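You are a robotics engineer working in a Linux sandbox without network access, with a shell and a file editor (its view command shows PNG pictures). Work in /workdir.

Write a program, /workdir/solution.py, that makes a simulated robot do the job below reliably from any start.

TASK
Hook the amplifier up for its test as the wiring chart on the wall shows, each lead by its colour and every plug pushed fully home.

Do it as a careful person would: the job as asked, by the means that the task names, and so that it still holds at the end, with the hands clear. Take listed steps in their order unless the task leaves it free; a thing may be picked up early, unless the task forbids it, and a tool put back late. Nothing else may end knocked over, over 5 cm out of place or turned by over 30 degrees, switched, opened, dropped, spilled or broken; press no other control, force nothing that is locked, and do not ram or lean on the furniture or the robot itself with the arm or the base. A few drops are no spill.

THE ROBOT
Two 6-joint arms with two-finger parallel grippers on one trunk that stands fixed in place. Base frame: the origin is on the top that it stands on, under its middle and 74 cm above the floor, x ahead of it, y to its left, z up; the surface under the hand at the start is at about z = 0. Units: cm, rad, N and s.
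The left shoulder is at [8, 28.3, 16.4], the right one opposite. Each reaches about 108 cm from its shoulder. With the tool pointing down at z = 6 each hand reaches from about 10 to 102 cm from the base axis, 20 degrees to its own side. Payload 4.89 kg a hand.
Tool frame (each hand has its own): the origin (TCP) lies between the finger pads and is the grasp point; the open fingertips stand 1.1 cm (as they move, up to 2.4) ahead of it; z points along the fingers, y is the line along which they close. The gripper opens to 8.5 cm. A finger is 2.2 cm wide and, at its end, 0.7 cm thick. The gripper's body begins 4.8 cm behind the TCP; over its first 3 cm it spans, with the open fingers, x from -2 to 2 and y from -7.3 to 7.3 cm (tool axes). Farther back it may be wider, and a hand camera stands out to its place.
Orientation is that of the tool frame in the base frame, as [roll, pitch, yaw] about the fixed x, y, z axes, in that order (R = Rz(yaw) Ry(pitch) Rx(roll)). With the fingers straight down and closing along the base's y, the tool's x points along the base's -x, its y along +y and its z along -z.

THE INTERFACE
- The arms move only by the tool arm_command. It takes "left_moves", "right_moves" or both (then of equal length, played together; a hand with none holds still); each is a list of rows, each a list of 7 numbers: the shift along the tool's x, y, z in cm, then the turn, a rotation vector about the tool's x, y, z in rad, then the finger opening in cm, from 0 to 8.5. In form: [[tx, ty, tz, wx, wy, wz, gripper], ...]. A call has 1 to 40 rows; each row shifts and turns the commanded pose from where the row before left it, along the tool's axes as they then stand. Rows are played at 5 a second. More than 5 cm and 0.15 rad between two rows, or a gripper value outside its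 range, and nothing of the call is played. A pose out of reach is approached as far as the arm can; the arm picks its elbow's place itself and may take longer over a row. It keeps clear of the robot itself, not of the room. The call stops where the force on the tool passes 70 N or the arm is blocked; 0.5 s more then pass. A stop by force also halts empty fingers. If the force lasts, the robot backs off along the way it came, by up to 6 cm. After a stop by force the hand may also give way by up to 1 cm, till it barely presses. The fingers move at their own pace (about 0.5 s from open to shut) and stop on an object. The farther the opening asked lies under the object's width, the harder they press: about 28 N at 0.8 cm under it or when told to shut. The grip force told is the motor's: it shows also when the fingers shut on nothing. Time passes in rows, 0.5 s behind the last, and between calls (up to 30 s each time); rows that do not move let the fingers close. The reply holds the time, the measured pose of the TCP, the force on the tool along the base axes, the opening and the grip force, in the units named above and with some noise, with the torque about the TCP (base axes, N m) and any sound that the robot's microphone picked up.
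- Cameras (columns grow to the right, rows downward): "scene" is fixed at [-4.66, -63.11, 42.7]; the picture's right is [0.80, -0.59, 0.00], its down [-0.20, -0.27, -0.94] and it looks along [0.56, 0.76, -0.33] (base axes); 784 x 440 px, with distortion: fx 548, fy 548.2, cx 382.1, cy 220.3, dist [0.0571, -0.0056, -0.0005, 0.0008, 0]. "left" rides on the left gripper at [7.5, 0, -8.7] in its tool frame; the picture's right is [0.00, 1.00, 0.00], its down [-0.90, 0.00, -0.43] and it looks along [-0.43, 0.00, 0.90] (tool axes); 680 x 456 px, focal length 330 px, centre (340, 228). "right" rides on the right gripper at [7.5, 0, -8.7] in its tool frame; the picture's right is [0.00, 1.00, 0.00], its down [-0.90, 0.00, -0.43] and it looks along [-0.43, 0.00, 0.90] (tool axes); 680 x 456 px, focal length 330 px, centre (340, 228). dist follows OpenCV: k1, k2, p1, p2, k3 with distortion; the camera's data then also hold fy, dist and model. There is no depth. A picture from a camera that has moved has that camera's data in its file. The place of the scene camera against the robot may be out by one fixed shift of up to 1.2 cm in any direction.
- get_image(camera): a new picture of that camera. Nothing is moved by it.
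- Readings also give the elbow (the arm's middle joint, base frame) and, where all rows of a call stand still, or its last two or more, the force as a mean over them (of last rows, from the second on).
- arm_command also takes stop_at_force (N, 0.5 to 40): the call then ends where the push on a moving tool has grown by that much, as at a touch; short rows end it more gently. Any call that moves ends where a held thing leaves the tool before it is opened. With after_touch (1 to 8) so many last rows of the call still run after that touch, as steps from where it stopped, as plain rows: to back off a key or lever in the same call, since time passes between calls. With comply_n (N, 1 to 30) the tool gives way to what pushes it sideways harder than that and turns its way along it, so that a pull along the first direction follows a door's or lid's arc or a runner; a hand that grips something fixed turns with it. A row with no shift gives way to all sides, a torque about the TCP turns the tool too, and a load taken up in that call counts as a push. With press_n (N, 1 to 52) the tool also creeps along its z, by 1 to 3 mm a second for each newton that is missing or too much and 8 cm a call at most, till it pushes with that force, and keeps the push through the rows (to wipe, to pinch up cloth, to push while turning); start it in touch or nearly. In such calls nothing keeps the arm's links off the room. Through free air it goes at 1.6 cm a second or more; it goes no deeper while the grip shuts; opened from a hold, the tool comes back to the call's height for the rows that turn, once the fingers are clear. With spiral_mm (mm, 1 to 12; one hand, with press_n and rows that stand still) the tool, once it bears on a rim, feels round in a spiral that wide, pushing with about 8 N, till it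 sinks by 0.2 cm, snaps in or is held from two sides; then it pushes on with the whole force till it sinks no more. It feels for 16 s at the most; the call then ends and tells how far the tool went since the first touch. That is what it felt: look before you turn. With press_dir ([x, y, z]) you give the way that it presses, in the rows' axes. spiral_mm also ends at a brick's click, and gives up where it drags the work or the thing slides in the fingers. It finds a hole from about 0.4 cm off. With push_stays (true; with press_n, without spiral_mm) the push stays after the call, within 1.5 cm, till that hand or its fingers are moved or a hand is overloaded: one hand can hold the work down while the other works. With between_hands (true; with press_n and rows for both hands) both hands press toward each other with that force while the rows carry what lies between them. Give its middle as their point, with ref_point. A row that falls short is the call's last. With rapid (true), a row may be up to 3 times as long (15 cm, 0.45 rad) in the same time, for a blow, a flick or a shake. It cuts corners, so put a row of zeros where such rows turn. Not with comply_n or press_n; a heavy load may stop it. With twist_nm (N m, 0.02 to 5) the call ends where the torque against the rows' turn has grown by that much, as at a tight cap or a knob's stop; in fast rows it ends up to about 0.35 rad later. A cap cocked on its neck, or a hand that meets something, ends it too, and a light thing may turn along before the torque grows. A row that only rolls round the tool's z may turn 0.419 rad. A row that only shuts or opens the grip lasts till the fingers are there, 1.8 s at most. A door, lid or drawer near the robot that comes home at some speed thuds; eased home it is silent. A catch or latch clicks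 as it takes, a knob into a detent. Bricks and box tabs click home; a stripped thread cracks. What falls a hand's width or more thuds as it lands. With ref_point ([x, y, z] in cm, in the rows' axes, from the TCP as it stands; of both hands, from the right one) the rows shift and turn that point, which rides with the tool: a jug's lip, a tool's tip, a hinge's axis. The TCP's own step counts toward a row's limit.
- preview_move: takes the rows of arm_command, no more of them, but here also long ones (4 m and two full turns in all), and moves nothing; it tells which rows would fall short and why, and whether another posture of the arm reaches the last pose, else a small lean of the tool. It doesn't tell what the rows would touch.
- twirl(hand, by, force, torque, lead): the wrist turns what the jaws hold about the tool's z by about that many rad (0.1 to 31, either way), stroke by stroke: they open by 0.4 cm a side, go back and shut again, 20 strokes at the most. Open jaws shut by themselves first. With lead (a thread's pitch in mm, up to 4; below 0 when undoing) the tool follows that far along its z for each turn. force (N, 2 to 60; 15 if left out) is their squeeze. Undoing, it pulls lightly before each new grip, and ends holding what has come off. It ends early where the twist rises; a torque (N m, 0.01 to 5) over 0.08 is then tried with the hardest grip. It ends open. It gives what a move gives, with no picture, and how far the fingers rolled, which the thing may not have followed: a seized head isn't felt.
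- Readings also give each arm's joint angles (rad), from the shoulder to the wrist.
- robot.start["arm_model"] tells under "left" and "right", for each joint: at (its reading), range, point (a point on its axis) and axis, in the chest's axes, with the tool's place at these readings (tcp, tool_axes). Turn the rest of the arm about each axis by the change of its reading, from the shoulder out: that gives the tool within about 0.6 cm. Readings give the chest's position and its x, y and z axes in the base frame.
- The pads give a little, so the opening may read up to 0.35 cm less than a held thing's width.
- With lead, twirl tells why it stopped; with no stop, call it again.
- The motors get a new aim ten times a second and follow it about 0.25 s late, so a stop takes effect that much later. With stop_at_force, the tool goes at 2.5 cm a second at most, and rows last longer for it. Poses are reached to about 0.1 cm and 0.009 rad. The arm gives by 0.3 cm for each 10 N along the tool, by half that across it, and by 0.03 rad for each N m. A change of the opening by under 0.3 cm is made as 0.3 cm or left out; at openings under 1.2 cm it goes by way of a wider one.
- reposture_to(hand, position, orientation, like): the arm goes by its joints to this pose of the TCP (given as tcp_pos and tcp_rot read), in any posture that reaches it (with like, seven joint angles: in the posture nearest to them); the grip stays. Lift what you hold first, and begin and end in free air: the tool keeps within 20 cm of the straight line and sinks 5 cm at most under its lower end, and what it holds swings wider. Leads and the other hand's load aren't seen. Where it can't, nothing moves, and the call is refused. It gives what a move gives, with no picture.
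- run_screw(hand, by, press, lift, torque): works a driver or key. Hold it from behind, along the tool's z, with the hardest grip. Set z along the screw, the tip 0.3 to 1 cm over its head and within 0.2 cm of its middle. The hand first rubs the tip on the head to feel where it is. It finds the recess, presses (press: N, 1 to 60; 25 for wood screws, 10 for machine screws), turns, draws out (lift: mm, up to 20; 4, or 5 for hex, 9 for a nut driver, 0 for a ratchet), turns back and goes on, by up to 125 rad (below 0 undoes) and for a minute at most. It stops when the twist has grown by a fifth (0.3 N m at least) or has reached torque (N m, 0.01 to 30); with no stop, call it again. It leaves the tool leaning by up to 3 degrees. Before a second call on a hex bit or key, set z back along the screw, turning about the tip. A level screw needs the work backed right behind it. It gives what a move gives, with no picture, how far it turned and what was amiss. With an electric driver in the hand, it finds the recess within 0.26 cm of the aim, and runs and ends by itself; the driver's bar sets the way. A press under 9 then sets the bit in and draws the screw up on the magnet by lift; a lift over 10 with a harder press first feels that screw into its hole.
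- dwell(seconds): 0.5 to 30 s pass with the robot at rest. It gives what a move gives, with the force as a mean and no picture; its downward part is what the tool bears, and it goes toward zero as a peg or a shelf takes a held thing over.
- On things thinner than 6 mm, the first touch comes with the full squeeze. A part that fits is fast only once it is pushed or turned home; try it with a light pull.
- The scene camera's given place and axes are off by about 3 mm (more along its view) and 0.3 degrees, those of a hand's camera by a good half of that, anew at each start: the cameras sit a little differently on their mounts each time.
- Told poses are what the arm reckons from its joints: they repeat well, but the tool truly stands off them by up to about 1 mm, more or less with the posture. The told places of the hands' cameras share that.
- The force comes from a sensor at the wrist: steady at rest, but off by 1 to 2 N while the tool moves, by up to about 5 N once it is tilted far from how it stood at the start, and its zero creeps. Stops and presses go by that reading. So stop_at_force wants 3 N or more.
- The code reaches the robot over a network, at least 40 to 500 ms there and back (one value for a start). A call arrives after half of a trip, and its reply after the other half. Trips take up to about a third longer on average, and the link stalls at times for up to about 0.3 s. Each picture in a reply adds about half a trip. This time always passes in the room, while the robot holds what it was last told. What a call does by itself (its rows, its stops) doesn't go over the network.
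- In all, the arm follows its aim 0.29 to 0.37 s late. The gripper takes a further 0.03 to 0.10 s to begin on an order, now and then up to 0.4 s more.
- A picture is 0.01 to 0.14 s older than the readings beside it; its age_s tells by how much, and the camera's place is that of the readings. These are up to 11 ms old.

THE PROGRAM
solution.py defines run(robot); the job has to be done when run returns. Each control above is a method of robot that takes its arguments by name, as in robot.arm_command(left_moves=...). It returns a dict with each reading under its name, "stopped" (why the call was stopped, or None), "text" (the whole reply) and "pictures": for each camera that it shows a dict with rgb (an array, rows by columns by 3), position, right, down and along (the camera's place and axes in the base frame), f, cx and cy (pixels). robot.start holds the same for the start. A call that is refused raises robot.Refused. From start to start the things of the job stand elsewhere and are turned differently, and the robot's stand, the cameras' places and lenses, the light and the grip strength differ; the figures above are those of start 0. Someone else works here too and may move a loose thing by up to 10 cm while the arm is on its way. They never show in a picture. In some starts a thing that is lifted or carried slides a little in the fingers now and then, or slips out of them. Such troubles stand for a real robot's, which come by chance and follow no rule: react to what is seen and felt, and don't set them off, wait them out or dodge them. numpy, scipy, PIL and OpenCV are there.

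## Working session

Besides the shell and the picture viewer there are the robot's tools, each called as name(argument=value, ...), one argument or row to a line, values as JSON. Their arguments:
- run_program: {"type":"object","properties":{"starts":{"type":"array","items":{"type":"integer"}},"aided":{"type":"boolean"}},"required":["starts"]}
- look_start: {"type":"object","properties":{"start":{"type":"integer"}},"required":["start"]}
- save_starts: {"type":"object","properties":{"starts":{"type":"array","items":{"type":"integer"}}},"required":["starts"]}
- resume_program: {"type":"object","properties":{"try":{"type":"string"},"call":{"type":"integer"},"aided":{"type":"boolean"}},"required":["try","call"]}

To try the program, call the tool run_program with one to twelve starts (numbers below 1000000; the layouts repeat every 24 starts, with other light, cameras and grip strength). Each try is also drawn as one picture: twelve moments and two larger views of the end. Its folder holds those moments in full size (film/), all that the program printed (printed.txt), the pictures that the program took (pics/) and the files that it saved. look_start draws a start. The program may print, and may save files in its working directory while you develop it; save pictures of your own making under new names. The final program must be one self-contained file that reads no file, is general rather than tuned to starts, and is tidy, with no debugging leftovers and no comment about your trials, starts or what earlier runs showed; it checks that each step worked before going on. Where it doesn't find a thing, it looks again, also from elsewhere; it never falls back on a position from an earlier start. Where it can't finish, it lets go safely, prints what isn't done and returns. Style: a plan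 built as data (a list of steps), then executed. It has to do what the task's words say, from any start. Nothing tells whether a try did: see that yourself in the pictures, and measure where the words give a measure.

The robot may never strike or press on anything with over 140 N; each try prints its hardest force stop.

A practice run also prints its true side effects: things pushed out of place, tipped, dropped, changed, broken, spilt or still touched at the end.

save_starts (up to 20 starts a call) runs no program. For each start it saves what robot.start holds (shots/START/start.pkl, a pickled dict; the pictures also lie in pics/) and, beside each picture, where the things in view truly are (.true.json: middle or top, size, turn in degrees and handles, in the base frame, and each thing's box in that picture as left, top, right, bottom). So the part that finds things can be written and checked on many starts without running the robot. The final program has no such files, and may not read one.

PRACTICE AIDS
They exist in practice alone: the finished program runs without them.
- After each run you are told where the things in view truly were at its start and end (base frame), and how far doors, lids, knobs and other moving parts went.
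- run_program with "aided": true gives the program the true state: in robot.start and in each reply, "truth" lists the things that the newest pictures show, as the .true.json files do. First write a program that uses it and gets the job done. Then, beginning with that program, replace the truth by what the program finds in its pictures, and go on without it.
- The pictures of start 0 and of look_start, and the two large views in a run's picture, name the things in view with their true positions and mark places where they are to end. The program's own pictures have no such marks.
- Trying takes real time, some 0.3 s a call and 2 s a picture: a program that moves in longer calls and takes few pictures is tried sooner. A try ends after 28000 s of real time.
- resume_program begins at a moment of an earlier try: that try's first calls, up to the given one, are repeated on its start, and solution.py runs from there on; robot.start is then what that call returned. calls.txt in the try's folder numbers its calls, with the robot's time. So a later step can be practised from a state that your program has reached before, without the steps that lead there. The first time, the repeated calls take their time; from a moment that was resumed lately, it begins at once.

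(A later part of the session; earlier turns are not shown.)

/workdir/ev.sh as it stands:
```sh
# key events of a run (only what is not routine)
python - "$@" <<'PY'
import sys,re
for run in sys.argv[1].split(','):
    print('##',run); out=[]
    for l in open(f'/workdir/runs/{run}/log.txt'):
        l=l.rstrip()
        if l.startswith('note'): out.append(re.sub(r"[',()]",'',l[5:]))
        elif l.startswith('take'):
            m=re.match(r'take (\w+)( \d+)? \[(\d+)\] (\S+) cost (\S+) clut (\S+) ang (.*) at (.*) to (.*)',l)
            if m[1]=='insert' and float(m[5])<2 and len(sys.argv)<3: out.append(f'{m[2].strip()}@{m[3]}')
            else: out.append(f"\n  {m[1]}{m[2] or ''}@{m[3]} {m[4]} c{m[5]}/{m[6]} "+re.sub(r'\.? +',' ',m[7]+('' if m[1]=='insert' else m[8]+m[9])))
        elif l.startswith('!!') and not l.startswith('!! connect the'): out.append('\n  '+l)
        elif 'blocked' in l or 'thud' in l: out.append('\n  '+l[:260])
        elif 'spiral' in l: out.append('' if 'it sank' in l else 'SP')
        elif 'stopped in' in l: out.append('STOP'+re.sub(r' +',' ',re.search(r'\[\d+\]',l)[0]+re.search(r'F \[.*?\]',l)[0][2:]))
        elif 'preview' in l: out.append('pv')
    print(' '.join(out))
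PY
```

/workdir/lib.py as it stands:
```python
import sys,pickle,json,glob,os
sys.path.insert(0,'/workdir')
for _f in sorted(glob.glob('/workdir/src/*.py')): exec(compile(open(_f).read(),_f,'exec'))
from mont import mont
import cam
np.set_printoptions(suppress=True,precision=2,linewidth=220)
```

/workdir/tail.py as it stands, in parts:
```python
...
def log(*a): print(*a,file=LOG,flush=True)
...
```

run_program(
  starts=[159,141,143,156,149,144,146,147,148,155,157,158],
)

```text
start 159: the program ran to its end; ended at 1506 s after 660 calls; force stops 0; side effects: none; picture: runs/033_start159/film.png
truly, at the start (base frame, cm): blue patch lead middle [24.0, 29.2, 0.3]; blue plug middle [35.9, 32.0, 0.8], turned 92.0 degrees; blue plug middle [36.0, 27.2, 0.8], turned 92.0 degrees; white patch lead middle [25.3, 43.9, 0.3]; white plug middle [35.1, 49.6, 0.6], turned 108.0 degrees; white plug middle [36.6, 45.1, 0.6], turned 108.0 degrees; red patch lead middle [23.4, 11.9, 0.4]; red plug middle [34.2, 13.6, 0.6], turned 86.0 degrees; red plug middle [34.8, 9.1, 0.6], turned 86.0 degrees; black patch lead middle [26.7, 18.9, 0.4]; black plug middle [37.5, 22.0, 0.6], turned 94.0 degrees; black plug middle [37.8, 17.3, 0.6], turned 94.0 degrees; yellow patch lead middle [23.2, -24.2, 0.3]; yellow plug middle [31.1, -15.9, 0.6], turned 124.0 degrees; yellow plug middle [33.8, -19.9, 0.6], turned 124.0 degrees; green patch lead middle [19.9, -7.0, 0.3]
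truly, at the end (base frame, cm): blue patch lead middle [31.2, 36.5, 2.1]; blue plug middle [42.0, 27.5, 4.0], turned 90.0 degrees; white patch lead middle [30.9, 32.7, 2.1]; white plug middle [41.2, 22.7, 4.0], turned 90.0 degrees; red patch lead middle [32.3, 26.6, 2.8]; red plug middle [41.2, 17.9, 4.0], turned 89.0 degrees; black patch lead middle [30.7, 4.5, 2.0]; black plug middle [41.0, 13.1, 4.0], turned 90.0 degrees; black plug middle [41.0, -3.9, 4.0], turned 90.0 degrees; yellow patch lead middle [31.2, -2.4, 2.1]; yellow plug middle [41.2, 8.3, 4.0], turned 90.0 degrees; yellow plug middle [41.2, -12.9, 4.0], turned 89.0 degrees; green patch lead middle [32.2, -9.1, 2.2]; green plug middle [42.0, 3.5, 4.0], turned 90.0 degrees; green plug middle [42.0, -22.3, 4.0], turned 90.0 degrees; supply leaflet middle [60.0, -72.5, 22.1], turned -90.0 degrees
All six leads are connected and every plug is home.
real 1864

start 141: the program ran to its end; ended at 1998 s after 866 calls; force stops 0; side effects: none; picture: runs/033_start141/film.png
truly, at the start (base frame, cm): blue patch lead middle [25.8, 31.1, 0.5]; blue plug middle [38.7, 33.2, 0.8], turned 93.0 degrees; blue plug middle [36.7, 28.5, 0.7], turned 90.0 degrees; white patch lead middle [26.6, 34.8, 0.4]; white plug middle [33.9, 43.5, 0.6], turned 126.0 degrees; white plug middle [36.8, 39.8, 0.6], turned 127.0 degrees; red patch lead middle [29.6, 1.6, 0.3]; red plug middle [39.4, 7.5, 0.6], turned 112.0 degrees; red plug middle [40.9, 2.9, 0.6], turned 108.0 degrees; black patch lead middle [23.8, 23.4, 0.3]; black plug middle [34.8, 24.6, 0.6], turned 84.0 degrees; black plug middle [34.5, 19.8, 0.6], turned 81.0 degrees; yellow patch lead middle [26.4, -21.7, 0.3]; yellow plug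 middle [36.3, -15.9, 0.6], turned 108.0 degrees; yellow plug middle [37.8, -20.4, 0.6], turned 108.0 degrees; green patch lead middle [19.9, -1.3, 0.4]
truly, at the end (base frame, cm): blue patch lead middle [39.7, 34.0, 3.5]; blue plug middle [47.0, 27.5, 4.0], turned -90.0 degrees; white patch lead middle [35.7, 31.1, 1.8]; white plug middle [46.2, 22.7, 4.0], turned 90.0 degrees; red patch lead middle [35.6, 25.7, 2.0]; red plug middle [46.2, 17.9, 4.0], turned 90.0 degrees; black patch lead middle [35.7, 5.1, 1.8]; black plug middle [46.0, 13.1, 4.0], turned 90.0 degrees; black plug middle [46.0, -3.9, 4.0], turned 89.0 degrees; yellow patch lead middle [36.8, -3.9, 2.3]; yellow plug middle [46.2, 8.3, 4.0], turned 91.0 degrees; yellow plug middle [46.2, -12.9, 4.0], turned 90.0 degrees; green patch lead middle [37.3, -8.5, 2.4]; green plug middle [47.0, 3.5, 4.0], turned 90.0 degrees; green plug middle [47.0, -22.3, 4.0], turned 90.0 degrees; rocker block middle [41.4, -38.0, 1.0], turned -94.0 degrees
connect blue - the fingers did not take a clean hold
connect blue - the lead could not be carried there
connect blue - something is in the fingers' way
All six leads are connected and every plug is home.
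real 2613

start 143: the program ran to its end; ended at 1243 s after 585 calls; force stops 0; side effects: none; picture: runs/033_start143/film.png
truly, at the start (base frame, cm): blue patch lead middle [22.9, 35.0, 0.4]; blue plug middle [35.2, 40.1, 0.8], turned 104.0 degrees; blue plug middle [34.4, 32.9, 0.8], turned 95.0 degrees; white patch lead middle [23.6, 52.5, 0.3]; white plug middle [34.7, 49.9, 0.6], turned 65.0 degrees; white plug middle [32.7, 45.6, 0.6], turned 65.0 degrees; red patch lead middle [30.8, 7.3, 0.4]; red plug middle [40.6, 13.1, 0.6], turned 109.0 degrees; red plug middle [42.2, 8.5, 0.6], turned 107.0 degrees; black patch lead middle [24.9, 26.7, 0.3]; black plug middle [36.0, 25.5, 0.6], turned 71.0 degrees; black plug middle [34.5, 20.8, 0.6], turned 70.0 degrees; yellow patch lead middle [31.7, -17.0, 0.3]; yellow plug middle [43.0, -14.9, 0.6], turned 88.0 degrees; yellow plug middle [42.8, -19.7, 0.6], turned 88.0 degrees; green patch lead middle [26.5, 5.1, 0.3]
truly, at the end (base frame, cm): blue patch lead middle [36.0, 42.5, 2.1]; blue plug middle [47.0, 52.7, 4.0], turned 90.0 degrees; blue plug middle [47.0, 32.5, 4.0], turned 90.0 degrees; white patch lead middle [35.7, 36.3, 1.9]; white plug middle [46.2, 44.3, 4.0], turned 90.0 degrees; white plug middle [46.2, 27.7, 4.0], turned 90.0 degrees; red patch lead middle [35.7, 30.5, 2.2]; red plug middle [46.2, 39.3, 4.0], turned 90.0 degrees; red plug middle [46.2, 22.9, 4.0], turned 90.0 degrees; black patch lead middle [36.1, 11.9, 2.3]; black plug middle [45.9, 18.1, 3.9], turned 90.0 degrees; black plug middle [45.9, 1.2, 4.0], turned 88.0 degrees; yellow patch lead middle [36.2, 2.7, 2.1]; yellow plug middle [46.2, 13.3, 4.0], turned 90.0 degrees; yellow plug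 middle [46.2, -7.9, 4.0], turned 90.0 degrees; green patch lead middle [37.4, -3.9, 2.0]
connect red - the lead could not be carried there
withdraw - the arm was held up on its way
All six leads are connected and every plug is home.
real 1673

start 156: the program ran to its end; ended at 1418 s after 588 calls; force stops 1, the hardest at 78 N; side effects: none; picture: runs/033_start156/film.png
truly, at the start (base frame, cm): blue patch lead middle [24.4, 21.5, 0.3]; blue plug middle [32.9, 28.9, 0.8], turned 111.0 degrees; blue plug middle [36.9, 25.3, 0.8], turned 118.0 degrees; white patch lead middle [25.2, 46.9, 0.3]; white plug middle [36.5, 48.9, 0.6], turned 88.0 degrees; white plug middle [36.3, 44.1, 0.6], turned 88.0 degrees; red patch lead middle [18.3, 12.6, 0.3]; red plug middle [29.3, 10.7, 0.6], turned 70.0 degrees; red plug middle [28.1, 6.4, 0.6], turned 68.0 degrees; black patch lead middle [22.0, 18.1, 0.6]; black plug middle [34.0, 19.8, 0.7], turned 89.0 degrees; black plug middle [31.8, 14.8, 0.6], turned 90.0 degrees; yellow patch lead middle [23.9, -21.1, 0.3]; yellow plug middle [32.7, -13.8, 0.6], turned 117.0 degrees; yellow plug middle [34.9, -18.1, 0.6], turned 117.0 degrees; green patch lead middle [23.1, -10.0, 0.3]
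truly, at the end (base frame, cm): blue patch lead middle [31.2, 38.4, 2.4]; blue plug middle [42.0, 27.5, 4.0], turned 90.0 degrees; white patch lead middle [30.7, 31.0, 1.9]; white plug middle [41.2, 22.7, 4.0], turned 90.0 degrees; red patch lead middle [30.6, 26.2, 2.2]; red plug middle [41.2, 17.9, 4.0], turned 90.0 degrees; black patch lead middle [31.4, 3.6, 3.9]; black plug middle [41.0, 13.1, 4.0], turned -90.0 degrees; black plug middle [41.0, -3.9, 4.0], turned 90.0 degrees; yellow patch lead middle [31.3, -2.3, 1.9]; yellow plug middle [41.2, 8.3, 4.0], turned 91.0 degrees; yellow plug middle [41.2, -12.9, 4.0], turned 90.0 degrees; green patch lead middle [32.2, -9.3, 2.2]; green plug middle [42.0, 3.5, 4.0], turned 90.0 degrees; green plug middle [42.0, -22.3, 4.0], turned 90.0 degrees; supply leaflet middle [60.0, -72.5, 22.1], turned -90.0 degrees
connect black - something is in the fingers' way
connect black - something is in the fingers' way
All six leads are connected and every plug is home.
real 1884

start 149: the program ran to its end; ended at 1414 s after 645 calls; force stops 0; side effects: none; picture: runs/033_start149/film.png
truly, at the start (base frame, cm): blue patch lead middle [24.6, 37.1, 0.3]; blue plug middle [36.3, 39.9, 0.8], turned 96.0 degrees; blue plug middle [36.7, 35.2, 0.8], turned 92.0 degrees; white patch lead middle [24.5, 44.1, 0.4]; white plug middle [36.0, 49.3, 0.6], turned 107.0 degrees; white plug middle [34.7, 43.7, 0.6], turned 103.0 degrees; red patch lead middle [21.8, 3.9, 0.3]; red plug middle [32.8, 6.9, 0.6], turned 93.0 degrees; red plug middle [33.1, 2.1, 0.6], turned 93.0 degrees; black patch lead middle [23.4, 18.8, 0.3]; black plug middle [34.5, 20.1, 0.6], turned 84.0 degrees; black plug middle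 [34.1, 15.4, 0.6], turned 84.0 degrees; yellow patch lead middle [15.4, -8.7, 0.4]; yellow plug middle [26.4, -11.1, 0.6], turned 67.0 degrees; yellow plug middle [24.7, -15.8, 0.6], turned 64.0 degrees; green patch lead middle [23.2, -5.3, 0.3]
truly, at the end (base frame, cm): blue patch lead middle [34.3, 38.2, 3.2]; blue plug middle [42.0, 47.7, 4.0], turned 90.0 degrees; blue plug middle [42.0, 27.5, 4.0], turned 90.0 degrees; white patch lead middle [30.6, 31.0, 2.1]; white plug middle [41.2, 39.3, 4.0], turned 91.0 degrees; white plug middle [41.2, 22.7, 4.0], turned 90.0 degrees; red patch lead middle [30.8, 24.8, 2.2]; red plug middle [41.2, 34.3, 4.0], turned 90.0 degrees; red plug middle [41.2, 17.9, 4.0], turned 90.0 degrees; black patch lead middle [30.7, 4.9, 1.9]; black plug middle [41.0, 13.1, 4.0], turned 91.0 degrees; black plug middle [41.0, -3.9, 4.0], turned 90.0 degrees; yellow patch lead middle [31.2, -2.2, 2.2]; yellow plug middle [41.2, 8.3, 4.0], turned 90.0 degrees; yellow plug middle [41.2, -12.9, 4.0], turned 90.0 degrees; green patch lead middle [32.3, -9.3, 1.9]
connect blue - the lead could not be carried there
All six leads are connected and every plug is home.
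real 1839

start 144: the program ran to its end; ended at 1246 s after 555 calls; force stops 0; side effects: none; picture: runs/033_start144/film.png
truly, at the start (base frame, cm): blue patch lead middle [21.3, 30.9, 0.3]; blue plug middle [33.3, 33.2, 0.8], turned 89.0 degrees; blue plug middle [33.2, 28.4, 0.8], turned 89.0 degrees; white patch lead middle [30.3, 39.3, 0.3]; white plug middle [38.2, 47.3, 0.6], turned 127.0 degrees; white plug middle [41.1, 43.4, 0.6], turned 127.0 degrees; red patch lead middle [28.9, 3.6, 0.3]; red plug middle [38.0, 10.4, 0.6], turned 115.0 degrees; red plug middle [40.0, 6.1, 0.6], turned 115.0 degrees; black patch lead middle [30.7, 21.6, 0.3]; black plug middle [41.6, 24.2, 0.6], turned 91.0 degrees; black plug middle [41.6, 19.4, 0.6], turned 91.0 degrees; yellow patch lead middle [25.2, -23.1, 0.3]; yellow plug middle [35.1, -17.3, 0.6], turned 108.0 degrees; yellow plug middle [36.6, -21.8, 0.6], turned 108.0 degrees; green patch lead middle [29.7, -6.9, 0.3]
truly, at the end (base frame, cm): blue patch lead middle [36.2, 36.6, 2.0]; blue plug middle [47.0, 27.5, 4.0], turned 90.0 degrees; white patch lead middle [36.4, 33.6, 2.0]; white plug middle [46.2, 22.7, 4.0], turned 89.0 degrees; red patch lead middle [35.7, 25.5, 2.0]; red plug middle [46.2, 34.3, 4.0], turned 90.0 degrees; red plug middle [46.2, 17.9, 4.0], turned 90.0 degrees; black patch lead middle [38.1, 8.7, 2.5]; black plug middle [46.0, 13.1, 4.0], turned 90.0 degrees; black plug middle [45.9, -3.9, 3.9], turned 89.0 degrees; yellow patch lead middle [36.2, -2.3, 2.0]; yellow plug middle [46.2, 8.3, 4.0], turned 91.0 degrees; yellow plug middle [46.2, -12.9, 4.0], turned 90.0 degrees; green patch lead middle [37.1, -9.2, 2.2]; green plug middle [47.0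, 3.5, 4.0], turned 90.0 degrees; green plug middle [47.0, -22.3, 4.0], turned 90.0 degrees
connect green - something is in the fingers' way
All six leads are connected and every plug is home.
real 1643

start 146: the program ran to its end; ended at 1172 s after 518 calls; force stops 0; side effects: none; picture: runs/033_start146/film.png
truly, at the start (base frame, cm): blue patch lead middle [29.1, 40.5, 0.3]; blue plug middle [41.2, 39.8, 0.8], turned 75.0 degrees; blue plug middle [40.0, 35.2, 0.8], turned 75.0 degrees; white patch lead middle [31.4, 53.6, 0.3]; white plug middle [42.0, 49.5, 0.6], turned 56.0 degrees; white plug middle [39.4, 45.5, 0.6], turned 56.0 degrees; red patch lead middle [27.2, 16.9, 0.3]; red plug middle [38.0, 13.2, 0.6], turned 58.0 degrees; red plug middle [35.5, 9.1, 0.6], turned 57.0 degrees; black patch lead middle [25.8, 27.3, 0.3]; black plug middle [36.7, 29.5, 0.6], turned 92.0 degrees; black plug middle [36.8, 24.7, 0.6], turned 91.0 degrees; yellow patch lead middle [19.5, -7.3, 0.3]; yellow plug middle [30.9, -7.1, 0.6], turned 79.0 degrees; yellow plug middle [30.0, -11.8, 0.6], turned 79.0 degrees; green patch lead middle [27.8, 0.5, 0.3]
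truly, at the end (base frame, cm): blue patch lead middle [36.1, 42.5, 2.1]; blue plug middle [47.0, 52.7, 4.0], turned 90.0 degrees; blue plug middle [47.0, 32.5, 4.0], turned 90.0 degrees; white patch lead middle [35.7, 36.2, 1.9]; white plug middle [46.2, 27.7, 4.0], turned 90.0 degrees; red patch lead middle [35.8, 30.4, 1.9]; red plug middle [46.2, 22.9, 4.0], turned 90.0 degrees; black patch lead middle [36.0, 11.0, 1.9]; black plug middle [46.0, 18.1, 4.0], turned 90.0 degrees; black plug middle [46.0, 1.1, 4.0], turned 89.0 degrees; yellow patch lead middle [36.2, 2.9, 2.0]; yellow plug middle [46.2, 13.3, 4.0], turned 90.0 degrees; yellow plug middle [46.2, -7.9, 4.0], turned 90.0 degrees; green patch lead middle [37.2, -4.4, 1.9]; green plug middle [47.0, 8.5, 4.0], turned 91.0 degrees; green plug middle [47.0, -17.3, 4.0], turned 90.0 degrees
All six leads are connected and every plug is home.
real 1439

start 147: the program ran to its end; ended at 1116 s after 522 calls; force stops 0; side effects: none; picture: runs/033_start147/film.png
truly, at the start (base frame, cm): blue patch lead middle [23.9, 37.9, 0.4]; blue plug middle [35.1, 33.8, 0.8], turned 57.0 degrees; blue plug middle [32.9, 29.2, 0.8], turned 54.0 degrees; white patch lead middle [25.2, 38.3, 0.4]; white plug middle [35.3, 43.9, 0.6], turned 105.0 degrees; white plug middle [36.5, 39.2, 0.6], turned 106.0 degrees; red patch lead middle [31.2, 15.3, 0.3]; red plug middle [42.2, 12.4, 0.6], turned 63.0 degrees; red plug middle [40.0, 8.1, 0.6], turned 63.0 degrees; black patch lead middle [30.5, 27.7, 0.4]; black plug middle [41.1, 24.2, 0.6], turned 60.0 degrees; black plug middle [38.8, 20.1, 0.6], turned 60.0 degrees; yellow patch lead middle [29.8, -12.9, 0.3]; yellow plug middle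 [41.1, -11.1, 0.6], turned 87.0 degrees; yellow plug middle [40.9, -15.9, 0.6], turned 87.0 degrees; green patch lead middle [19.6, 1.5, 0.3]
truly, at the end (base frame, cm): blue patch lead middle [36.2, 36.5, 2.1]; blue plug middle [47.0, 27.5, 4.0], turned 90.0 degrees; white patch lead middle [36.1, 33.1, 1.9]; white plug middle [46.2, 22.7, 4.0], turned 90.0 degrees; red patch lead middle [35.7, 25.7, 2.0]; red plug middle [46.2, 17.9, 4.0], turned 90.0 degrees; black patch lead middle [38.2, 8.9, 2.9]; black plug middle [46.0, 13.1, 4.0], turned 90.0 degrees; black plug middle [46.0, -3.9, 4.0], turned 89.0 degrees; yellow patch lead middle [36.7, -3.6, 2.2]; yellow plug middle [46.2, 8.3, 4.0], turned 90.0 degrees; yellow plug middle [46.2, -12.9, 4.0], turned 90.0 degrees; green patch lead middle [37.3, -8.4, 2.5]; green plug middle [47.0, 3.5, 4.0], turned 90.0 degrees; green plug middle [47.0, -22.3, 4.0], turned 90.0 degrees; rocker block middle [41.4, -38.0, 1.0], turned -94.0 degrees
All six leads are connected and every plug is home.
real 1421

start 148: the program ran to its end; ended at 1209 s after 491 calls; force stops 0; side effects: none; picture: runs/033_start148/film.png
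truly, at the start (base frame, cm): blue patch lead middle [26.7, 38.5, 0.3]; blue plug middle [38.9, 39.0, 0.8], turned 81.0 degrees; blue plug middle [38.1, 34.3, 0.8], turned 81.0 degrees; white patch lead middle [25.9, 55.3, 0.3]; white plug middle [37.4, 52.8, 0.6], turned 55.0 degrees; white plug middle [34.7, 48.9, 0.6], turned 55.0 degrees; red patch lead middle [29.6, 17.0, 0.5]; red plug middle [41.1, 16.4, 0.6], turned 71.0 degrees; red plug middle [39.5, 11.9, 0.6], turned 71.0 degrees; black patch lead middle [22.9, 24.1, 0.3]; black plug middle [34.1, 25.3, 0.6], turned 84.0 degrees; black plug middle [33.5, 20.5, 0.6], turned 84.0 degrees; yellow patch lead middle [19.7, -9.8, 0.3]; yellow plug middle [31.1, -8.8, 0.6], turned 83.0 degrees; yellow plug middle [30.6, -13.5, 0.6], turned 83.0 degrees; green patch lead middle [24.4, 8.4, 0.3]
truly, at the end (base frame, cm): blue patch lead middle [36.1, 42.7, 2.0]; blue plug middle [47.0, 32.5, 4.0], turned 90.0 degrees; white patch lead middle [36.0, 34.2, 1.9]; white plug middle [46.2, 27.7, 4.0], turned 90.0 degrees; red patch lead middle [35.6, 30.7, 2.1]; red plug middle [46.2, 22.9, 4.0], turned 90.0 degrees; black patch lead middle [35.7, 9.6, 1.9]; black plug middle [46.0, 18.1, 4.0], turned 89.0 degrees; black plug middle [46.0, 1.1, 4.0], turned 90.0 degrees; yellow patch lead middle [36.2, 2.8, 2.2]; yellow plug middle [46.2, 13.3, 4.0], turned 91.0 degrees; yellow plug middle [46.2, -7.9, 4.0], turned 90.0 degrees; green patch lead middle [37.3, -4.2, 1.9]; green plug middle [47.0, 8.5, 4.0], turned 90.0 degrees; green plug middle [47.0, -17.3, 4.0], turned 90.0 degrees; rocker block middle [41.4, -33.0, 1.0], turned -94.0 degrees
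All six leads are connected and every plug is home.
real 1428

start 155: the program ran to its end; ended at 1369 s after 578 calls; force stops 0; side effects: none; picture: runs/033_start155/film.png
truly, at the start (base frame, cm): blue patch lead middle [23.9, 37.9, 0.3]; blue plug middle [37.7, 39.7, 0.8], turned 94.0 degrees; blue plug middle [33.7, 34.0, 0.8], turned 87.0 degrees; white patch lead middle [24.3, 48.7, 0.3]; white plug middle [35.6, 49.7, 0.6], turned 83.0 degrees; white plug middle [35.1, 44.9, 0.6], turned 83.0 degrees; red patch lead middle [30.4, 9.5, 0.3]; red plug middle [39.4, 16.3, 0.6], turned 117.0 degrees; red plug middle [41.6, 12.1, 0.6], turned 114.0 degrees; black patch lead middle [28.5, 27.8, 0.3]; black plug middle [39.2, 30.8, 0.6], turned 99.0 degrees; black plug middle [39.6, 26.2, 0.6], turned 91.0 degrees; yellow patch lead middle [30.1, -4.1, 0.5]; yellow plug middle [41.2, -6.7, 0.6], turned 69.0 degrees; yellow plug middle [39.5, -10.3, 0.6], turned 65.0 degrees; green patch lead middle [29.2, -0.1, 0.3]
truly, at the end (base frame, cm): blue patch lead middle [36.1, 42.5, 2.0]; blue plug middle [47.0, 52.7, 4.0], turned 90.0 degrees; blue plug middle [47.0, 32.5, 4.0], turned 90.0 degrees; white patch lead middle [35.7, 36.0, 1.9]; white plug middle [46.2, 44.3, 4.0], turned 90.0 degrees; white plug middle [46.2, 27.7, 4.0], turned 90.0 degrees; red patch lead middle [35.6, 30.4, 2.2]; red plug middle [46.2, 39.3, 4.0], turned 90.0 degrees; red plug middle [46.2, 22.9, 4.0], turned 90.0 degrees; black patch lead middle [36.1, 11.5, 2.0]; black plug middle [46.0, 18.1, 4.0], turned 90.0 degrees; black plug middle [46.0, 1.1, 4.0], turned 90.0 degrees; yellow patch lead middle [36.8, 1.1, 2.2]; yellow plug middle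 [46.2, 13.3, 4.0], turned 90.0 degrees; yellow plug middle [46.2, -7.9, 4.0], turned 90.0 degrees; green patch lead middle [37.3, -3.5, 2.4]
All six leads are connected and every plug is home.
real 1706

start 157: the program ran to its end; ended at 1200 s after 532 calls; force stops 0; side effects: none; picture: runs/033_start157/film.png
truly, at the start (base frame, cm): blue patch lead middle [23.8, 41.5, 0.3]; blue plug middle [34.9, 46.5, 0.8], turned 103.0 degrees; blue plug middle [36.0, 41.8, 0.8], turned 103.0 degrees; white patch lead middle [25.3, 54.0, 0.3]; white plug middle [36.2, 57.5, 0.6], turned 96.0 degrees; white plug middle [36.6, 52.7, 0.6], turned 96.0 degrees; red patch lead middle [18.5, 20.2, 0.3]; red plug middle [29.3, 23.8, 0.6], turned 97.0 degrees; red plug middle [29.9, 19.0, 0.6], turned 97.0 degrees; black patch lead middle [25.5, 27.4, 0.3]; black plug middle [35.2, 31.2, 0.6], turned 113.0 degrees; black plug middle [37.1, 26.9, 0.6], turned 113.0 degrees; yellow patch lead middle [16.8, -3.1, 0.3]; yellow plug middle [28.2, -2.4, 0.6], turned 81.0 degrees; yellow plug middle [27.5, -7.1, 0.6], turned 81.0 degrees; green patch lead middle [18.6, 5.0, 0.3]
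truly, at the end (base frame, cm): blue patch lead middle [31.1, 47.5, 2.0]; blue plug middle [42.0, 57.7, 4.0], turned 90.0 degrees; blue plug middle [42.0, 37.5, 4.0], turned 90.0 degrees; white patch lead middle [30.7, 41.2, 1.8]; white plug middle [41.2, 49.3, 4.0], turned 90.0 degrees; white plug middle [41.2, 32.7, 4.0], turned 90.0 degrees; red patch lead middle [30.8, 35.1, 2.1]; red plug middle [41.2, 44.3, 4.0], turned 90.0 degrees; red plug middle [41.2, 27.9, 4.0], turned 90.0 degrees; black patch lead middle [32.6, 18.6, 2.6]; black plug middle [41.0, 23.1, 4.0], turned 90.0 degrees; black plug middle [41.0, 6.1, 4.0], turned 89.0 degrees; yellow patch lead middle [31.2, 7.9, 2.1]; yellow plug middle [41.2, 18.3, 4.0], turned 90.0 degrees; yellow plug middle [41.2, -2.9, 4.0], turned 90.0 degrees; green patch lead middle [32.3, 0.8, 1.9]
All six leads are connected and every plug is home.
real 1536

start 158: the program ran to its end; ended at 1125 s after 568 calls; force stops 0; side effects: none; picture: runs/033_start158/film.png
truly, at the start (base frame, cm): blue patch lead middle [26.1, 37.2, 0.3]; blue plug middle [38.1, 34.8, 0.8], turned 67.0 degrees; blue plug middle [36.2, 30.4, 0.8], turned 67.0 degrees; white patch lead middle [30.2, 50.5, 1.8]; white plug middle [40.0, 48.9, 0.6], turned 64.0 degrees; white plug middle [37.9, 44.5, 0.6], turned 64.0 degrees; red patch lead middle [27.0, 5.0, 0.3]; red plug middle [38.3, 6.8, 0.6], turned 87.0 degrees; red plug middle [38.0, 2.0, 0.6], turned 87.0 degrees; black patch lead middle [25.3, 22.6, 0.3]; black plug middle [36.3, 20.4, 0.6], turned 66.0 degrees; black plug middle [34.3, 16.1, 0.6], turned 66.0 degrees; yellow patch lead middle [29.9, -15.3, 0.3]; yellow plug middle [41.3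, -15.2, 0.6], turned 78.0 degrees; yellow plug middle [40.3, -19.9, 0.6], turned 78.0 degrees; green patch lead middle [27.2, -6.4, 0.3]
truly, at the end (base frame, cm): blue patch lead middle [36.1, 37.9, 2.0]; blue plug middle [47.0, 47.7, 4.0], turned 90.0 degrees; blue plug middle [47.0, 27.5, 4.0], turned 90.0 degrees; white patch lead middle [45.2, 34.9, 5.7]; white plug middle [46.2, 39.3, 4.0], turned 90.0 degrees; white plug middle [46.2, 22.7, 4.0], turned 89.0 degrees; red patch lead middle [35.6, 25.0, 2.1]; red plug middle [46.0, 34.3, 4.1], turned 91.0 degrees; red plug middle [46.2, 17.9, 4.0], turned 90.0 degrees; black patch lead middle [35.7, 5.1, 1.9]; black plug middle [46.0, 13.1, 4.0], turned 90.0 degrees; black plug middle [46.0, -3.9, 4.0], turned 89.0 degrees; yellow patch lead middle [36.2, -2.4, 2.1]; yellow plug middle [46.2, 8.3, 4.0], turned 91.0 degrees; yellow plug middle [46.2, -12.9, 4.0], turned 89.0 degrees; green patch lead middle [37.2, -9.2, 2.2]
All six leads are connected and every plug is home.
real 1580
```

```bash
cd /workdir; sh ev.sh 033_start158,033_start156,033_start141,033_start143; grep -c TIGHT runs/033_*/log.txt | grep -v ":0"; grep -l -E "blocked|thud" runs/033_*/log.txt; grep -E "^gap|^prof red" runs/033_start158/log.txt | cut -c1-400 | tr '\n' ' '
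```

```text
## 033_start158
order black white blue red yellow green 
  aside@47 green(39.7,-3.4,3;0.85) c1.2/0.00 [3 5 0.][37.7 -3.5][40.9 -0.6] 9@61 press 9 6@114  press 6 
  insert 4@175 white(39.1,44.0,-25;0.85) c4.6/0.03 [20 15 9.] 1@203 SP 3@235 0@265 STOP[272][3.0, 0.4, 3.2] STOP[275][1.0, -5.9, -1.9] STOP[277][1.0, -5.0, -3.9] 2@308 STOP[341][-0.4, -0.5, 0.7] SHED 341 press 2 lost red 5@374  7@407  10@431  8@458  11@486 STOP[512][-1.4, -1.0, -0.8] SHED 512 inspect missing [2] press 2
## 033_start156
order white blue red yellow green black 
  aside@47 blue(37.5,25.5,27;0.86) c2.3/0.00 [27 5 0.][35.7 24.6][36 17.] STOP[56][0.7, -0.2, 1.1] STOP[60][0.7, 0.4, 1.7] STOP[64][0.6, -0.4, 1.5] 
  !! carry the lead could not be carried there 
  !! move_aside the lead could not be carried there 
  insert 4@73 white(37.7,44.2,-1;0.85) c3.0/0.02 [45 15 4.]  STOP[94][-5.1, -0.9, 2.1] SHED 94 
  insert 1@100 white(36.7,48.7,60;0.81) c2.6/0.01 [71 19 0.]  FISH blue 133 blue34.029.642;0.86 0@157 
  aside@187 blue(24.5,15.0,-74;0.86) c2.8/0.54 [-40 -5 0.][24.1 16.6][25.2 19.1] STOP[197][-0.8, 1.0, 2.0] 
  insert 3@202 blue(26.7,17.9,-60;0.84) c3.0/0.23 [-60 10 -4.]  2@245  5@269  7@302  10@326  8@356 11@384 FISH black 419 black30.716.1-36;0.71 STOP[426][1.3, -0.8, 1.4] 
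  !! fish_out something is in the fingers' way 
  !! connect something is in the fingers' way FISH black 434 black30.916.2-35;0.71 STOP[443][1.6, -2.1, -0.6] STOP[444][1.1, -1.1, -1.5] 6@455 STOP[459][1.0, -1.3, -1.3] 
  !! insert something is in the fingers' way 
  !! connect something is in the fingers' way 
  insert 6@464 black(29.4,6.7,-13;0.79) c2.8/0.00 [-13 10 0.]  press 6 9@517  press 9 inspect missing [] TIGHT 582 -0.42 13.01
## 033_start141
order black white blue red green yellow 
  aside@47 green(33.0,1.0,6;0.84) c3.6/0.22 [6 5 0.][30.6 0.8][24.6 7.8] 9@63 SP STOP[86][-2.7, 0.8, 1.0] SHED 86 press 9 6@112 SP STOP[134][-2.3, 0.6, 1.0] SHED 134 press 6 4@164  1@188  FISH blue 231 blue43.024.21;0.79 
  !! fish_out the fingers did not take a clean hold 
  drag@250 blue(43.0,23.6,-4;0.56) c7.2/1.54 [-21 0 0.][33 25.8][23.1 24.5] STOP[256][5.2, -0.8, 0.7] 
  drag@261 blue(39.8,21.6,-5;0.80) c2.7/0.76 [-3 0 0.][33.4 22.2][26.1 15.4] 
  drag@272 blue(42.5,22.3,-14;0.74) c4.9/1.12 [-41 0 0.][32.8 25.9][23.8 25.1] STOP[278][4.5, -0.3, 0.7] FISH blue 286 blue30.811.8-48;0.87 
  insert 0@319 blue(41.7,19.8,-28;0.86) c5.4/0.03 [-28 10 9.]  press 0 lost blue 
  drag@384 blue(27.6,13.2,-95;0.83) c2.9/0.58 [71 0 0.][28.7 21.6][28.1 30.6] FISH blue 395 blue24.520.2-114;0.77 STOP[409][5.8, 4.7, -1.5] STOP[413][6.9, 5.1, -5.1] STOP[417][7.0, 5.8, -2.3] 
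  !! carry the lead could not be carried there 
  !! fish_out the lead could not be carried there 
  drag@427 blue(26.9,23.8,-153;0.68) c2.6/1.20 [43 0 0.][33.3 27.5][39.1 33 ] 3@438 press 3 FISH blue 526 blue44.229.4-133;0.60 
  insert 3@550 blue(39.8,36.9,20;0.54) c12.1/0.54 [20 10 -4.] STOP[554][1.0, 0.0, 2.5] 
  !! insert something is in the fingers' way 
  !! connect something is in the fingers' way 
  insert 3@559 blue(39.7,32.8,-133;0.60) c3.3/0.09 [-111 5 9.]  
  aside@596 green(29.7,22.3,54;0.85) c0.3/0.00 [54 5 0.][28.5 20.7][26.9 18.3] 2@611  5@639 
  aside@672 yellow(39.2,-20.1,18;0.83) c0.4/0.00 [18 5 0.][ 37.2 -20.8][ 34.9 -24.1] 
  aside@686 yellow(37.7,-15.6,18;0.83) c0.6/0.02 [18 5 0.][ 35.7 -16.2][ 39.9 -14.6] 8@700 11@729 7@760 10@785 inspect missing [3] press 3
## 033_start143
order black white blue red green yellow 
  aside@47 green(37.7,-0.5,-40;0.86) c1.0/0.00 [-40 5 0.][36.2 0.8][40.7 4.6] 9@61 press 9 6@114 press 6 
  aside@178 blue(35.6,40.3,14;0.86) c0.4/0.00 [14 0 0.][33.8 39.8][36.9 38.5] 
  aside@192 blue(35.5,32.4,-7;0.86) c0.3/0.00 [-7 5 0.][33.5 32.6][35.7 34.7] 4@207  1@231  3@265  0@290  2@327  FISH red 352 red43.46.6-49;0.81 STOP[366][5.3, -1.2, -1.1] STOP[370][7.0, -1.1, -7.7] STOP[374][6.2, -2.5, -2.6] 
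  !! carry the lead could not be carried there 
  !! fish_out the lead could not be carried there 5@384  
  aside@417 yellow(44.1,-14.8,-2;0.84) c0.3/0.00 [-2 10 0.][ 41.9 -14.7][ 41.5 -11.9] 
  aside@431 yellow(44.0,-19.7,-3;0.83) c0.2/0.00 [-3 10 0.][ 41.8 -19.6][ 41.5 -21.7] 11@445  8@476  7@510 10@539  inspect missing []
runs/033_start156/log.txt:1
prof red -0.58:4:1,-1 -0.42:5:1,-1 -0.33:9:-1,0 -0.22:12:2,1 -0.14:16:0,2 -0.10:22:1,1 -0.03:25:1,0 0.17:25:-0,-0 0.28:27:-0,-1 0.35:32:2,1 0.35:30:0,-2 0.35:31:0,0 0.35:31:0,-0 0.35:31:0,-0 0.34:30:1,-2 0.35:30:-0,-2 0.37:37:0,2 0.37:37:0,2 0.37:37:1,-1 0.37:37:1,-1 0.32:14:-0,-7 tilt 0.16 0.03 prof red -1.16:1:-0,1 -0.91:0:-0,0 -0.73:0:-0,-0 -0.53:1:-0,0 -0.39:3:-1,-0 -0.36:9:0,2 -0.35:16:-0,1 -0.34:20:-1,2 -0.20:24:-0,2 -0.19:28:0,3 -0.18:37:-0,5 -0.18:41:-1,3 -0.13:46*:-0,2 -0.14:47:1,2 -0.22:20:-2,1 tilt 0.00 0.03 prof red -0.31:7:0,1 -0.32:11:-1,2 -0.22:16:-0,1 0.03:15*:0,1 0.18:18:-0,-1 0.17:22:1,0 0.19:28:2,2 0.17:12:-3,-2 tilt 0.24 0.02 gap blue -0.12000000000000016 gap white -0.0400000000000002 gap red 0.1599999999999997 gap blue -0.0400000000000002 gap white -0.08000000000000018 gap red -0.12000000000000016 gap black -0.20000000000000012 gap yellow -0.08000000000000018 gap green -0.08000000000000018 gap black -0.12000000000000016 gap yellow -0.08000000000000018 gap green -0.0400000000000002 
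```

```bash
cd /workdir; sed -n '/take insert 2 /,/lost red/p' runs/033_start158/log.txt | cut -c1-150 | grep -v -E "^prof" | sed -n '1,12p;28,60p'; echo; sed -n '/inspect missing/,$p' runs/033_start158/log.txt | cut -c1-330 | grep -v "n=1  " | head -20; python look.py 033_start158:203,235,265,308,374,512,-2 -c 3 -s 0.9
```

```text
take insert 2 [308] red(39.7,6.7,-4;0.84) cost 0.3 clut 0.00 ang [-4. 10.  0.] at [37.5  6.8] to [45.3 34.3]
  [311] t=576 (3) n=4 {'stop_at_force': 12.0} [37.47  6.75  9.08] F [0.3, -0.3, -0.4] o 2.29 
  [312] t=579 (2) n=13 {'stop_at_force': 8} [37.53  6.73  2.64] F [0.5, -0.7, 0.0] o 2.23 
  [313] t=580 (1) n=1  [37.53  6.73  2.64] F [0.4, -0.7, 0.1] o 1.21  left_mean force: [0.45, -0.45, -0.01]
  [314] t=583 (8) n=4 {'stop_at_force': 9.0} [37.57  6.69  9.1 ] F [-0.7, 0.2, -0.5] o 1.21 
  [316] t=595 (41) n=8 {'stop_at_force': 9.0} [43.29 34.27  9.19] F [-0.2, -1.1, -0.2] o 1.21 
  [317] t=597 (6) n=4 {'stop_at_force': 9.0} [43.24 34.26  6.04] F [0.1, 0.0, -0.7] o 1.21 
  [318] t=600 (11) n=11 {'press_n': 7} [44.52 34.31  6.03] F [-4.3, 1.1, 1.3] o 1.21  left_mean force: [-1.88, 0.86, 0.18]
  [319] t=601 (2) n=1  [44.69 34.3   6.06] F [-4.2, 0.8, -1.4] o 1.21 
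  [320] t=602 (3) n=1  [44.85 34.34  6.04] F [-5.3, 1.1, -1.1] o 1.21 
  [321] t=603 (2) n=1  [44.94 34.33  6.03] F [-8.6, -0.9, 0.2] o 1.21 
  [322] t=604 (2) n=1  [45.05 34.31  6.06] F [-12.1, 1.6, 0.8] o 1.21 
  [338] t=618 (2) n=1  [45.64 34.33  5.97] F [-36.8, 0.7, -0.8] o 1.21 
  [339] t=619 (3) n=1  [45.59 34.37  5.94] F [-13.6, -0.5, -7.0] o 1.21 
  [340] t=621 (7) n=1  [45.52 34.34  5.92] F [-0.8, -1.2, 0.1] o 2.33  left_mean force: [-0.77, -1.07, -0.06]
  [341] t=622 (5) n=2 {'stop_at_force': 6} [45.5  34.31  6.2 ] F [-0.4, -0.5, 0.7] o 2.36 stopped in row 1 (left hand): the force on the tool changed 
note SHED 341
  [342] t=623 (3) n=1  [45.64 34.34  6.22] F [0.4, -0.5, 0.3] o 8.53  left_mean force: [0.0, -0.6, 0.1]
  [343] t=626 (2) n=5 {'stop_at_force': 6} [43.43 31.32  6.47] F [-0.7, 0.2, -0.3] o 8.53 
  [344] t=632 (5) n=15 {'stop_at_force': 6} [43.6  31.4  20.56] F [0.2, -0.3, -0.9] o 8.53 
note press 2
  [346] t=638 (4) n=4 {'stop_at_force': 12.0} [42.2  34.2   8.93] F [-0.2, -0.6, 0.7] o 2.33 
  [347] t=640 (3) n=7 {'stop_at_force': 6} [42.16 34.25  5.39] F [0.0, -0.7, 0.9] o 2.33 
  [348] t=641 (2) n=1  [42.15 34.24  5.39] F [-0.1, -0.6, 0.8] o 0.81  left_mean force: [-0.18, -0.71, 0.83]
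  [349] t=642 (2) n=1  [42.31 34.28  5.39] F [-0.6, -0.4, 1.2] o 0.81 
  [350] t=642 (2) n=1  [42.56 34.23  5.38] F [-0.1, -0.5, 0.2] o 0.81 
  [351] t=643 (1) n=1  [42.74 34.29  5.38] F [-0.3, -0.4, -0.3] o 0.81 
  [352] t=644 (1) n=1  [42.94 34.25  5.39] F [-1.0, -0.4, 0.1] o 0.81 
  [353] t=645 (1) n=1  [43.08 34.27  5.39] F [-2.7, -0.6, -0.2] o 0.81 
  [354] t=646 (4) n=1  [43.11 34.25  5.33] F [-8.9, 0.0, 1.6] o 0.81 
  [355] t=647 (2) n=1  [43.12 34.28  5.27] F [-16.4, -0.3, 1.3] o 0.81 
  [356] t=648 (2) n=1  [43.13 34.28  5.23] F [-20.1, -1.0, 2.1] o 0.81 
  [357] t=649 (2) n=1  [43.27 34.23  5.24] F [-24.5, -0.3, 2.3] o 0.81 
  [358] t=650 (1) n=1  [43.28 34.23  5.24] F [-28.1, 0.5, 2.9] o 0.81 
  [359] t=650 (1) n=1  [43.29 34.23  5.23] F [-37.0, -0.1, 5.0] o 0.81 
  [360] t=651 (2) n=1  [43.29 34.24  5.22] F [-41.0, -0.9, 3.0] o 0.81 
  [361] t=652 (2) n=1  [43.34 34.22  5.27] F [-46.4, -0.3, 2.4] o 0.81  heard: snap
  [362] t=653 (1) n=1  [43.33 34.22  5.27] F [-47.4, 0.8, 2.5] o 0.81 
  [363] t=654 (3) n=1  [43.25 34.3   5.41] F [-20.3, -1.6, 0.9] o 0.81 
  [364] t=656 (5) n=1  [43.14 34.29  5.4 ] F [0.2, -1.0, 0.6] o 2.33  left_mean force: [-0.33, -0.94, 0.6]
  [365] t=658 (2) n=2 {'stop_at_force': 6} [43.71 34.33  9.23] F [-0.1, -0.8, 0.0] o 2.33 
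  [367] t=672 (11) n=9 {'stop_at_force': 12.0} [41.27  2.1  16.12] F [-0.8, -1.0, 0.7] o 2.33 
  [368] pic
loose green(40.1,-8.5,-10;0.86) green(43.0,-0.7,-1;0.85)
note lost red

note inspect missing [2]
note press 2
  [532] t=1065 (17) n=16 {'stop_at_force': 12.0} [42.04 34.32  8.83] F [0.3, -1.0, 0.4] o 2.33 
  [533] t=1067 (2) n=7 {'stop_at_force': 6} [42.19 34.23  5.47] F [-0.3, -0.5, 0.3] o 2.33 
prof green -1.07:1:-0,0 -0.89:0:-1,0 -0.64:1:0,0 -0.47:1:-0,0 -0.33:3:-1,0 -0.31:10:-2,-0 -0.31:15:1,2 -0.29:19:1,1 -0.15:22:0,3 -0.22:28:-1,2 -0.22:35:-1,2 -0.15:39:1,2 -0.12:44:1,2 -0.11:51:-1,2 -0.11:49:0,1 -0.12:50:-0,1 -0.12:50:0,1 -0.12:50:-2,-1 -0.13:51:-2,-2 -0.13:53:2,-0 -0.12:52:-1,0 -0.12:52:-2,0 -0.13:49:1,-3 -0.20:1
  [560] t=1093 (1) n=2 {'stop_at_force': 6} [43.88 34.39  9.44] F [-0.5, -0.6, -0.7] o 2.33 
  [562] t=1103 (7) n=6 {'stop_at_force': 12.0} [47.94 36.74 32.21] F [-0.2, -0.6, -0.6] o 2.33 
  [564] t=1108 (3) n=3 {'stop_at_force': 12.0} [42.33 34.84 26.16] F [-0.7, -1.0, 1.2] o 2.33 
  [565] pic
  [567] t=1124 (10) n=11 {'stop_at_force': 12.0} [42.35 -5.2  26.09] F [-0.9, 0.1, 0.7] o 2.33 
  [568] pic
```

View /workdir/v/t.png

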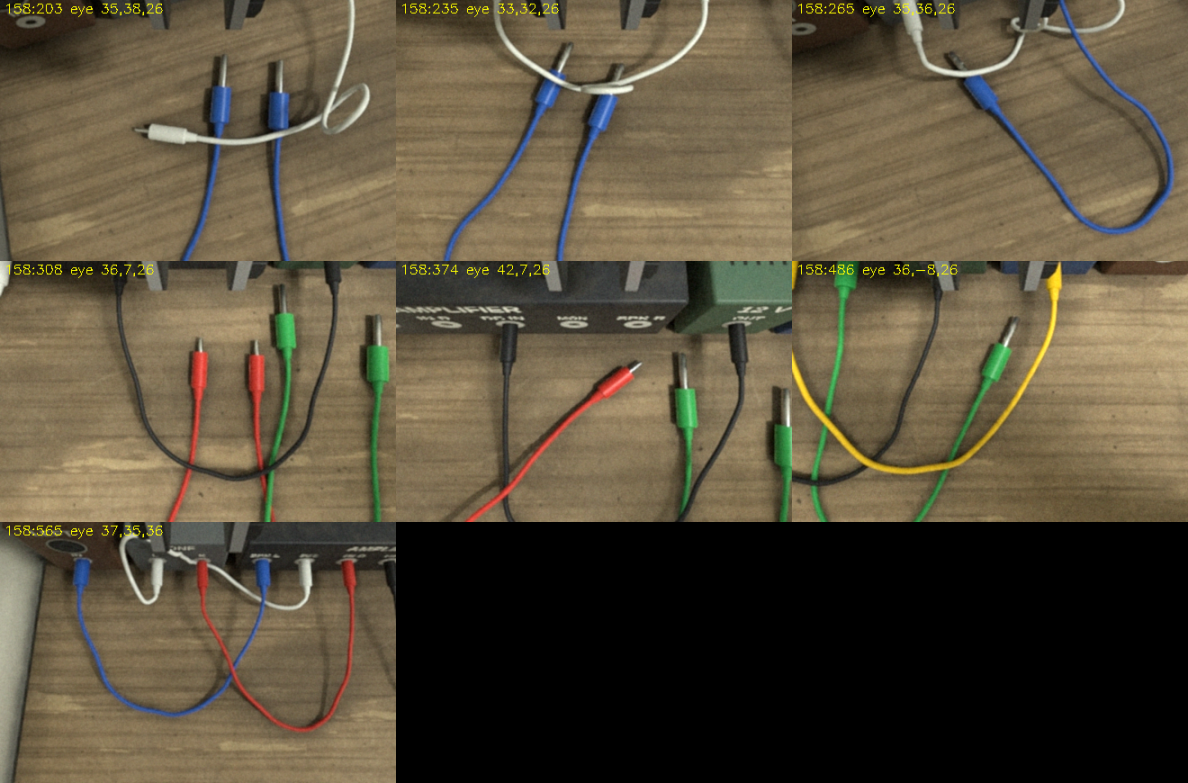

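```bash
cd /workdir; python - <<'E'
import glob,re,numpy as np
rel=[];none=0
for f in sorted(glob.glob('runs/02[127]_*/log.txt')+glob.glob('runs/033_*/log.txt')):
    g=[l.split()[2] for l in open(f) if l.startswith('gap')][:12]
    v=np.array([np.nan if x=='None' else float(x) for x in g]); m=np.nanmedian(v); r=v-m; rel+=list(r[~np.isnan(r)]); none+=np.isnan(v).sum()
    if np.nanmax(r)>0.1 or np.isnan(v).any(): print(f[5:-8],'%.2f'%m,[(i,round(float(x),2)) for i,x in enumerate(r) if not x<=0.1])
print(len(rel),none,np.percentile(rel,[1,5,50,95,99]).round(2))
E
grep -l UNPLUG runs/*/log.txt; grep -n -E "stopped in" runs/033_start156/log.txt | grep -v "changed by as" | cut -c1-260;  sed -n '/\[5[0-9]\] /p' runs/033_start156/log.txt | cut -c1-130; sed -n '/inspect missing/,$p' runs/033_start156/log.txt | cut -c1-130
```

```text
021_start20 -0.04 [(6, 0.2)]
021_start23 -0.16 [(1, 0.16), (3, 0.12), (4, 0.16), (8, nan)]
022_start108 -0.08 [(4, nan)]
027_start101 -0.06 [(3, 0.42)]
027_start105 -0.12 [(11, 0.12)]
027_start117 -0.12 [(0, 0.2), (4, 0.12), (7, nan)]
027_start121 -0.08 [(4, 0.12)]
027_start127 -0.08 [(4, 0.12)]
033_start141 -0.08 [(3, nan)]
033_start143 -0.08 [(4, 0.12)]
033_start144 -0.08 [(4, 0.12)]
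033_start149 -0.04 [(3, 0.2)]
033_start158 -0.08 [(2, 0.24)]
572 4 [-0.15 -0.08  0.    0.08  0.16]
runs/017_start22/log.txt
75:  [84] t=163 (15) n=5 {'press_n': 8, 'spiral_mm': 7} [39.97 22.62  6.26] F [0.6, -1.4, -0.5] o 1.15 stopped in row 5 (left hand): it sank and bears again, or is held from two sides; the comm left_mean force: [-7.0, -0.54, 0.99] the left tool went since the 
102:  [111] t=230 (12) n=5 {'press_n': 8, 'spiral_mm': 7} [39.57 38.44  5.84] F [-0.9, -2.3, -1.1] o 1.21 stopped in row 5 (left hand): it sank and bears again, or is held from two sides; the comm left_mean force: [-7.41, 1.39, -0.33] the left tool went since 
201:  [214] t=507 (16) n=5 {'press_n': 8, 'spiral_mm': 7} [38.83 27.47  5.44] F [-1.5, -0.5, -1.7] o 1.48 stopped in row 5 (left hand): it sank and bears again, or is held from two sides; the comm left_mean force: [-6.58, -0.51, -1.11] the left tool went since
244:  [256] t=625 (13) n=5 {'press_n': 8, 'spiral_mm': 7} [39.84 34.29  6.1 ] F [-0.7, -1.5, -0.8] o 1.21 stopped in row 5 (left hand): it sank and bears again, or is held from two sides; the comm left_mean force: [-7.52, 0.34, -0.03] the left tool went since 
267:  [280] t=687 (13) n=5 {'press_n': 8, 'spiral_mm': 7} [39.84 17.84  6.1 ] F [-0.7, -1.1, -0.7] o 1.15 stopped in row 5 (left hand): it sank and bears again, or is held from two sides; the comm left_mean force: [-7.51, 0.27, 0.35] the left tool went since t
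301:  [313] t=788 (15) n=5 {'press_n': 8, 'spiral_mm': 7} [39.83  8.25  6.12] F [-1.1, -1.8, -1.0] o 1.21 stopped in row 5 (left hand): it sank and bears again, or is held from two sides; the comm left_mean force: [-7.12, -0.23, -0.98] the left tool went since
324:  [337] t=845 (13) n=5 {'press_n': 8, 'spiral_mm': 7} [ 39.71 -12.9    6.18] F [-0.1, -1.8, -0.5] o 1.21 stopped in row 5 (left hand): it sank and bears again, or is held from two sides; the comm left_mean force: [-6.13, -1.37, 0.45] the left tool went sin
434:  [443] t=1075 (4) n=1  [24.19 21.    2.49] F [1.6, -2.1, -0.6] o 0.36 stopped in row 1 (left hand): the force on the tool passed its limit at 78 N (the readings left_mean force: [-0.13, -0.44, 9.07]
435:  [444] t=1076 (3) n=4 {'stop_at_force': 12.0} [24.18 21.04  3.2 ] F [1.1, -1.1, -1.5] o 0.23 stopped in row 1 (left hand): the held thing left the tool; the commanded pose is now the 
465:  [475] t=1159 (11) n=5 {'press_n': 8, 'spiral_mm': 7} [39.88 13.05  6.15] F [-0.3, -2.4, -1.8] o 1.21 stopped in row 5 (left hand): it sank and bears again, or is held from two sides; the comm left_mean force: [-6.71, -0.2, -1.09] the left tool went since
518:  [528] t=1262 (41) n=5 {'press_n': 8, 'spiral_mm': 7} [39.3  -4.12  6.34] F [-0.2, -1.4, -1.3] o 1.21 stopped in row 5 (left hand): it sank and bears again, or is held from two sides; the comm left_mean force: [-6.68, -1.08, -1.22] the left tool went sinc
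  [50] t=66 (2) n=5  [35.71 24.58  9.  ] F [0.3, -0.5, -0.5] o 2.59 
  [51] t=69 (3) n=13 {'stop_at_force': 8} [35.76 24.56  2.61] F [0.7, -0.8, -0.5] o 2.59 
  [52] t=71 (2) n=1  [35.75 24.56  2.6 ] F [0.6, -0.5, -0.2] o 1.48  left_mean force: [0.56, -0.66, -0.22]
  [53] t=74 (10) n=4 {'stop_at_force': 9.0} [35.66 24.6   9.  ] F [0.1, -0.3, -1.1] o 1.48 
  [55] t=79 (11) n=2 {'stop_at_force': 9.0} [36.02 16.97  9.05] F [0.1, -0.3, -1.1] o 1.48 
  [56] t=82 (10) n=7 {'stop_at_force': 9.0} [35.96 16.96  3.4 ] F [0.7, -0.2, 1.1] o 1.48 stopped in row 7 (left hand): the force 
  [57] t=88 (15) n=7 {'stop_at_force': 11.0} [35.91 16.96 16.03] F [0.4, -0.1, -0.9] o 1.48 
  [59] t=90 (1) n=1 {'stop_at_force': 11.0} [35.9  16.96 16.03] F [-0.1, 0.0, -0.8] o 1.48 
note inspect missing []
  [582] t=1396 (17) n=17 {'stop_at_force': 12.0} [40.11 38.87 29.54] F [0.7, -1.4, -1.4] o 2.36 
note TIGHT 582 -0.42 13.01
  [584] t=1400 (2) n=2 {'stop_at_force': 12.0} [37.3  34.62 26.1 ] F [1.5, -0.6, -0.8] o 2.36 
  [585] pic
  [587] t=1417 (12) n=11 {'stop_at_force': 12.0} [37.46 -5.39 26.18] F [0.8, -0.2, -0.5] o 2.36 
  [588] pic
```

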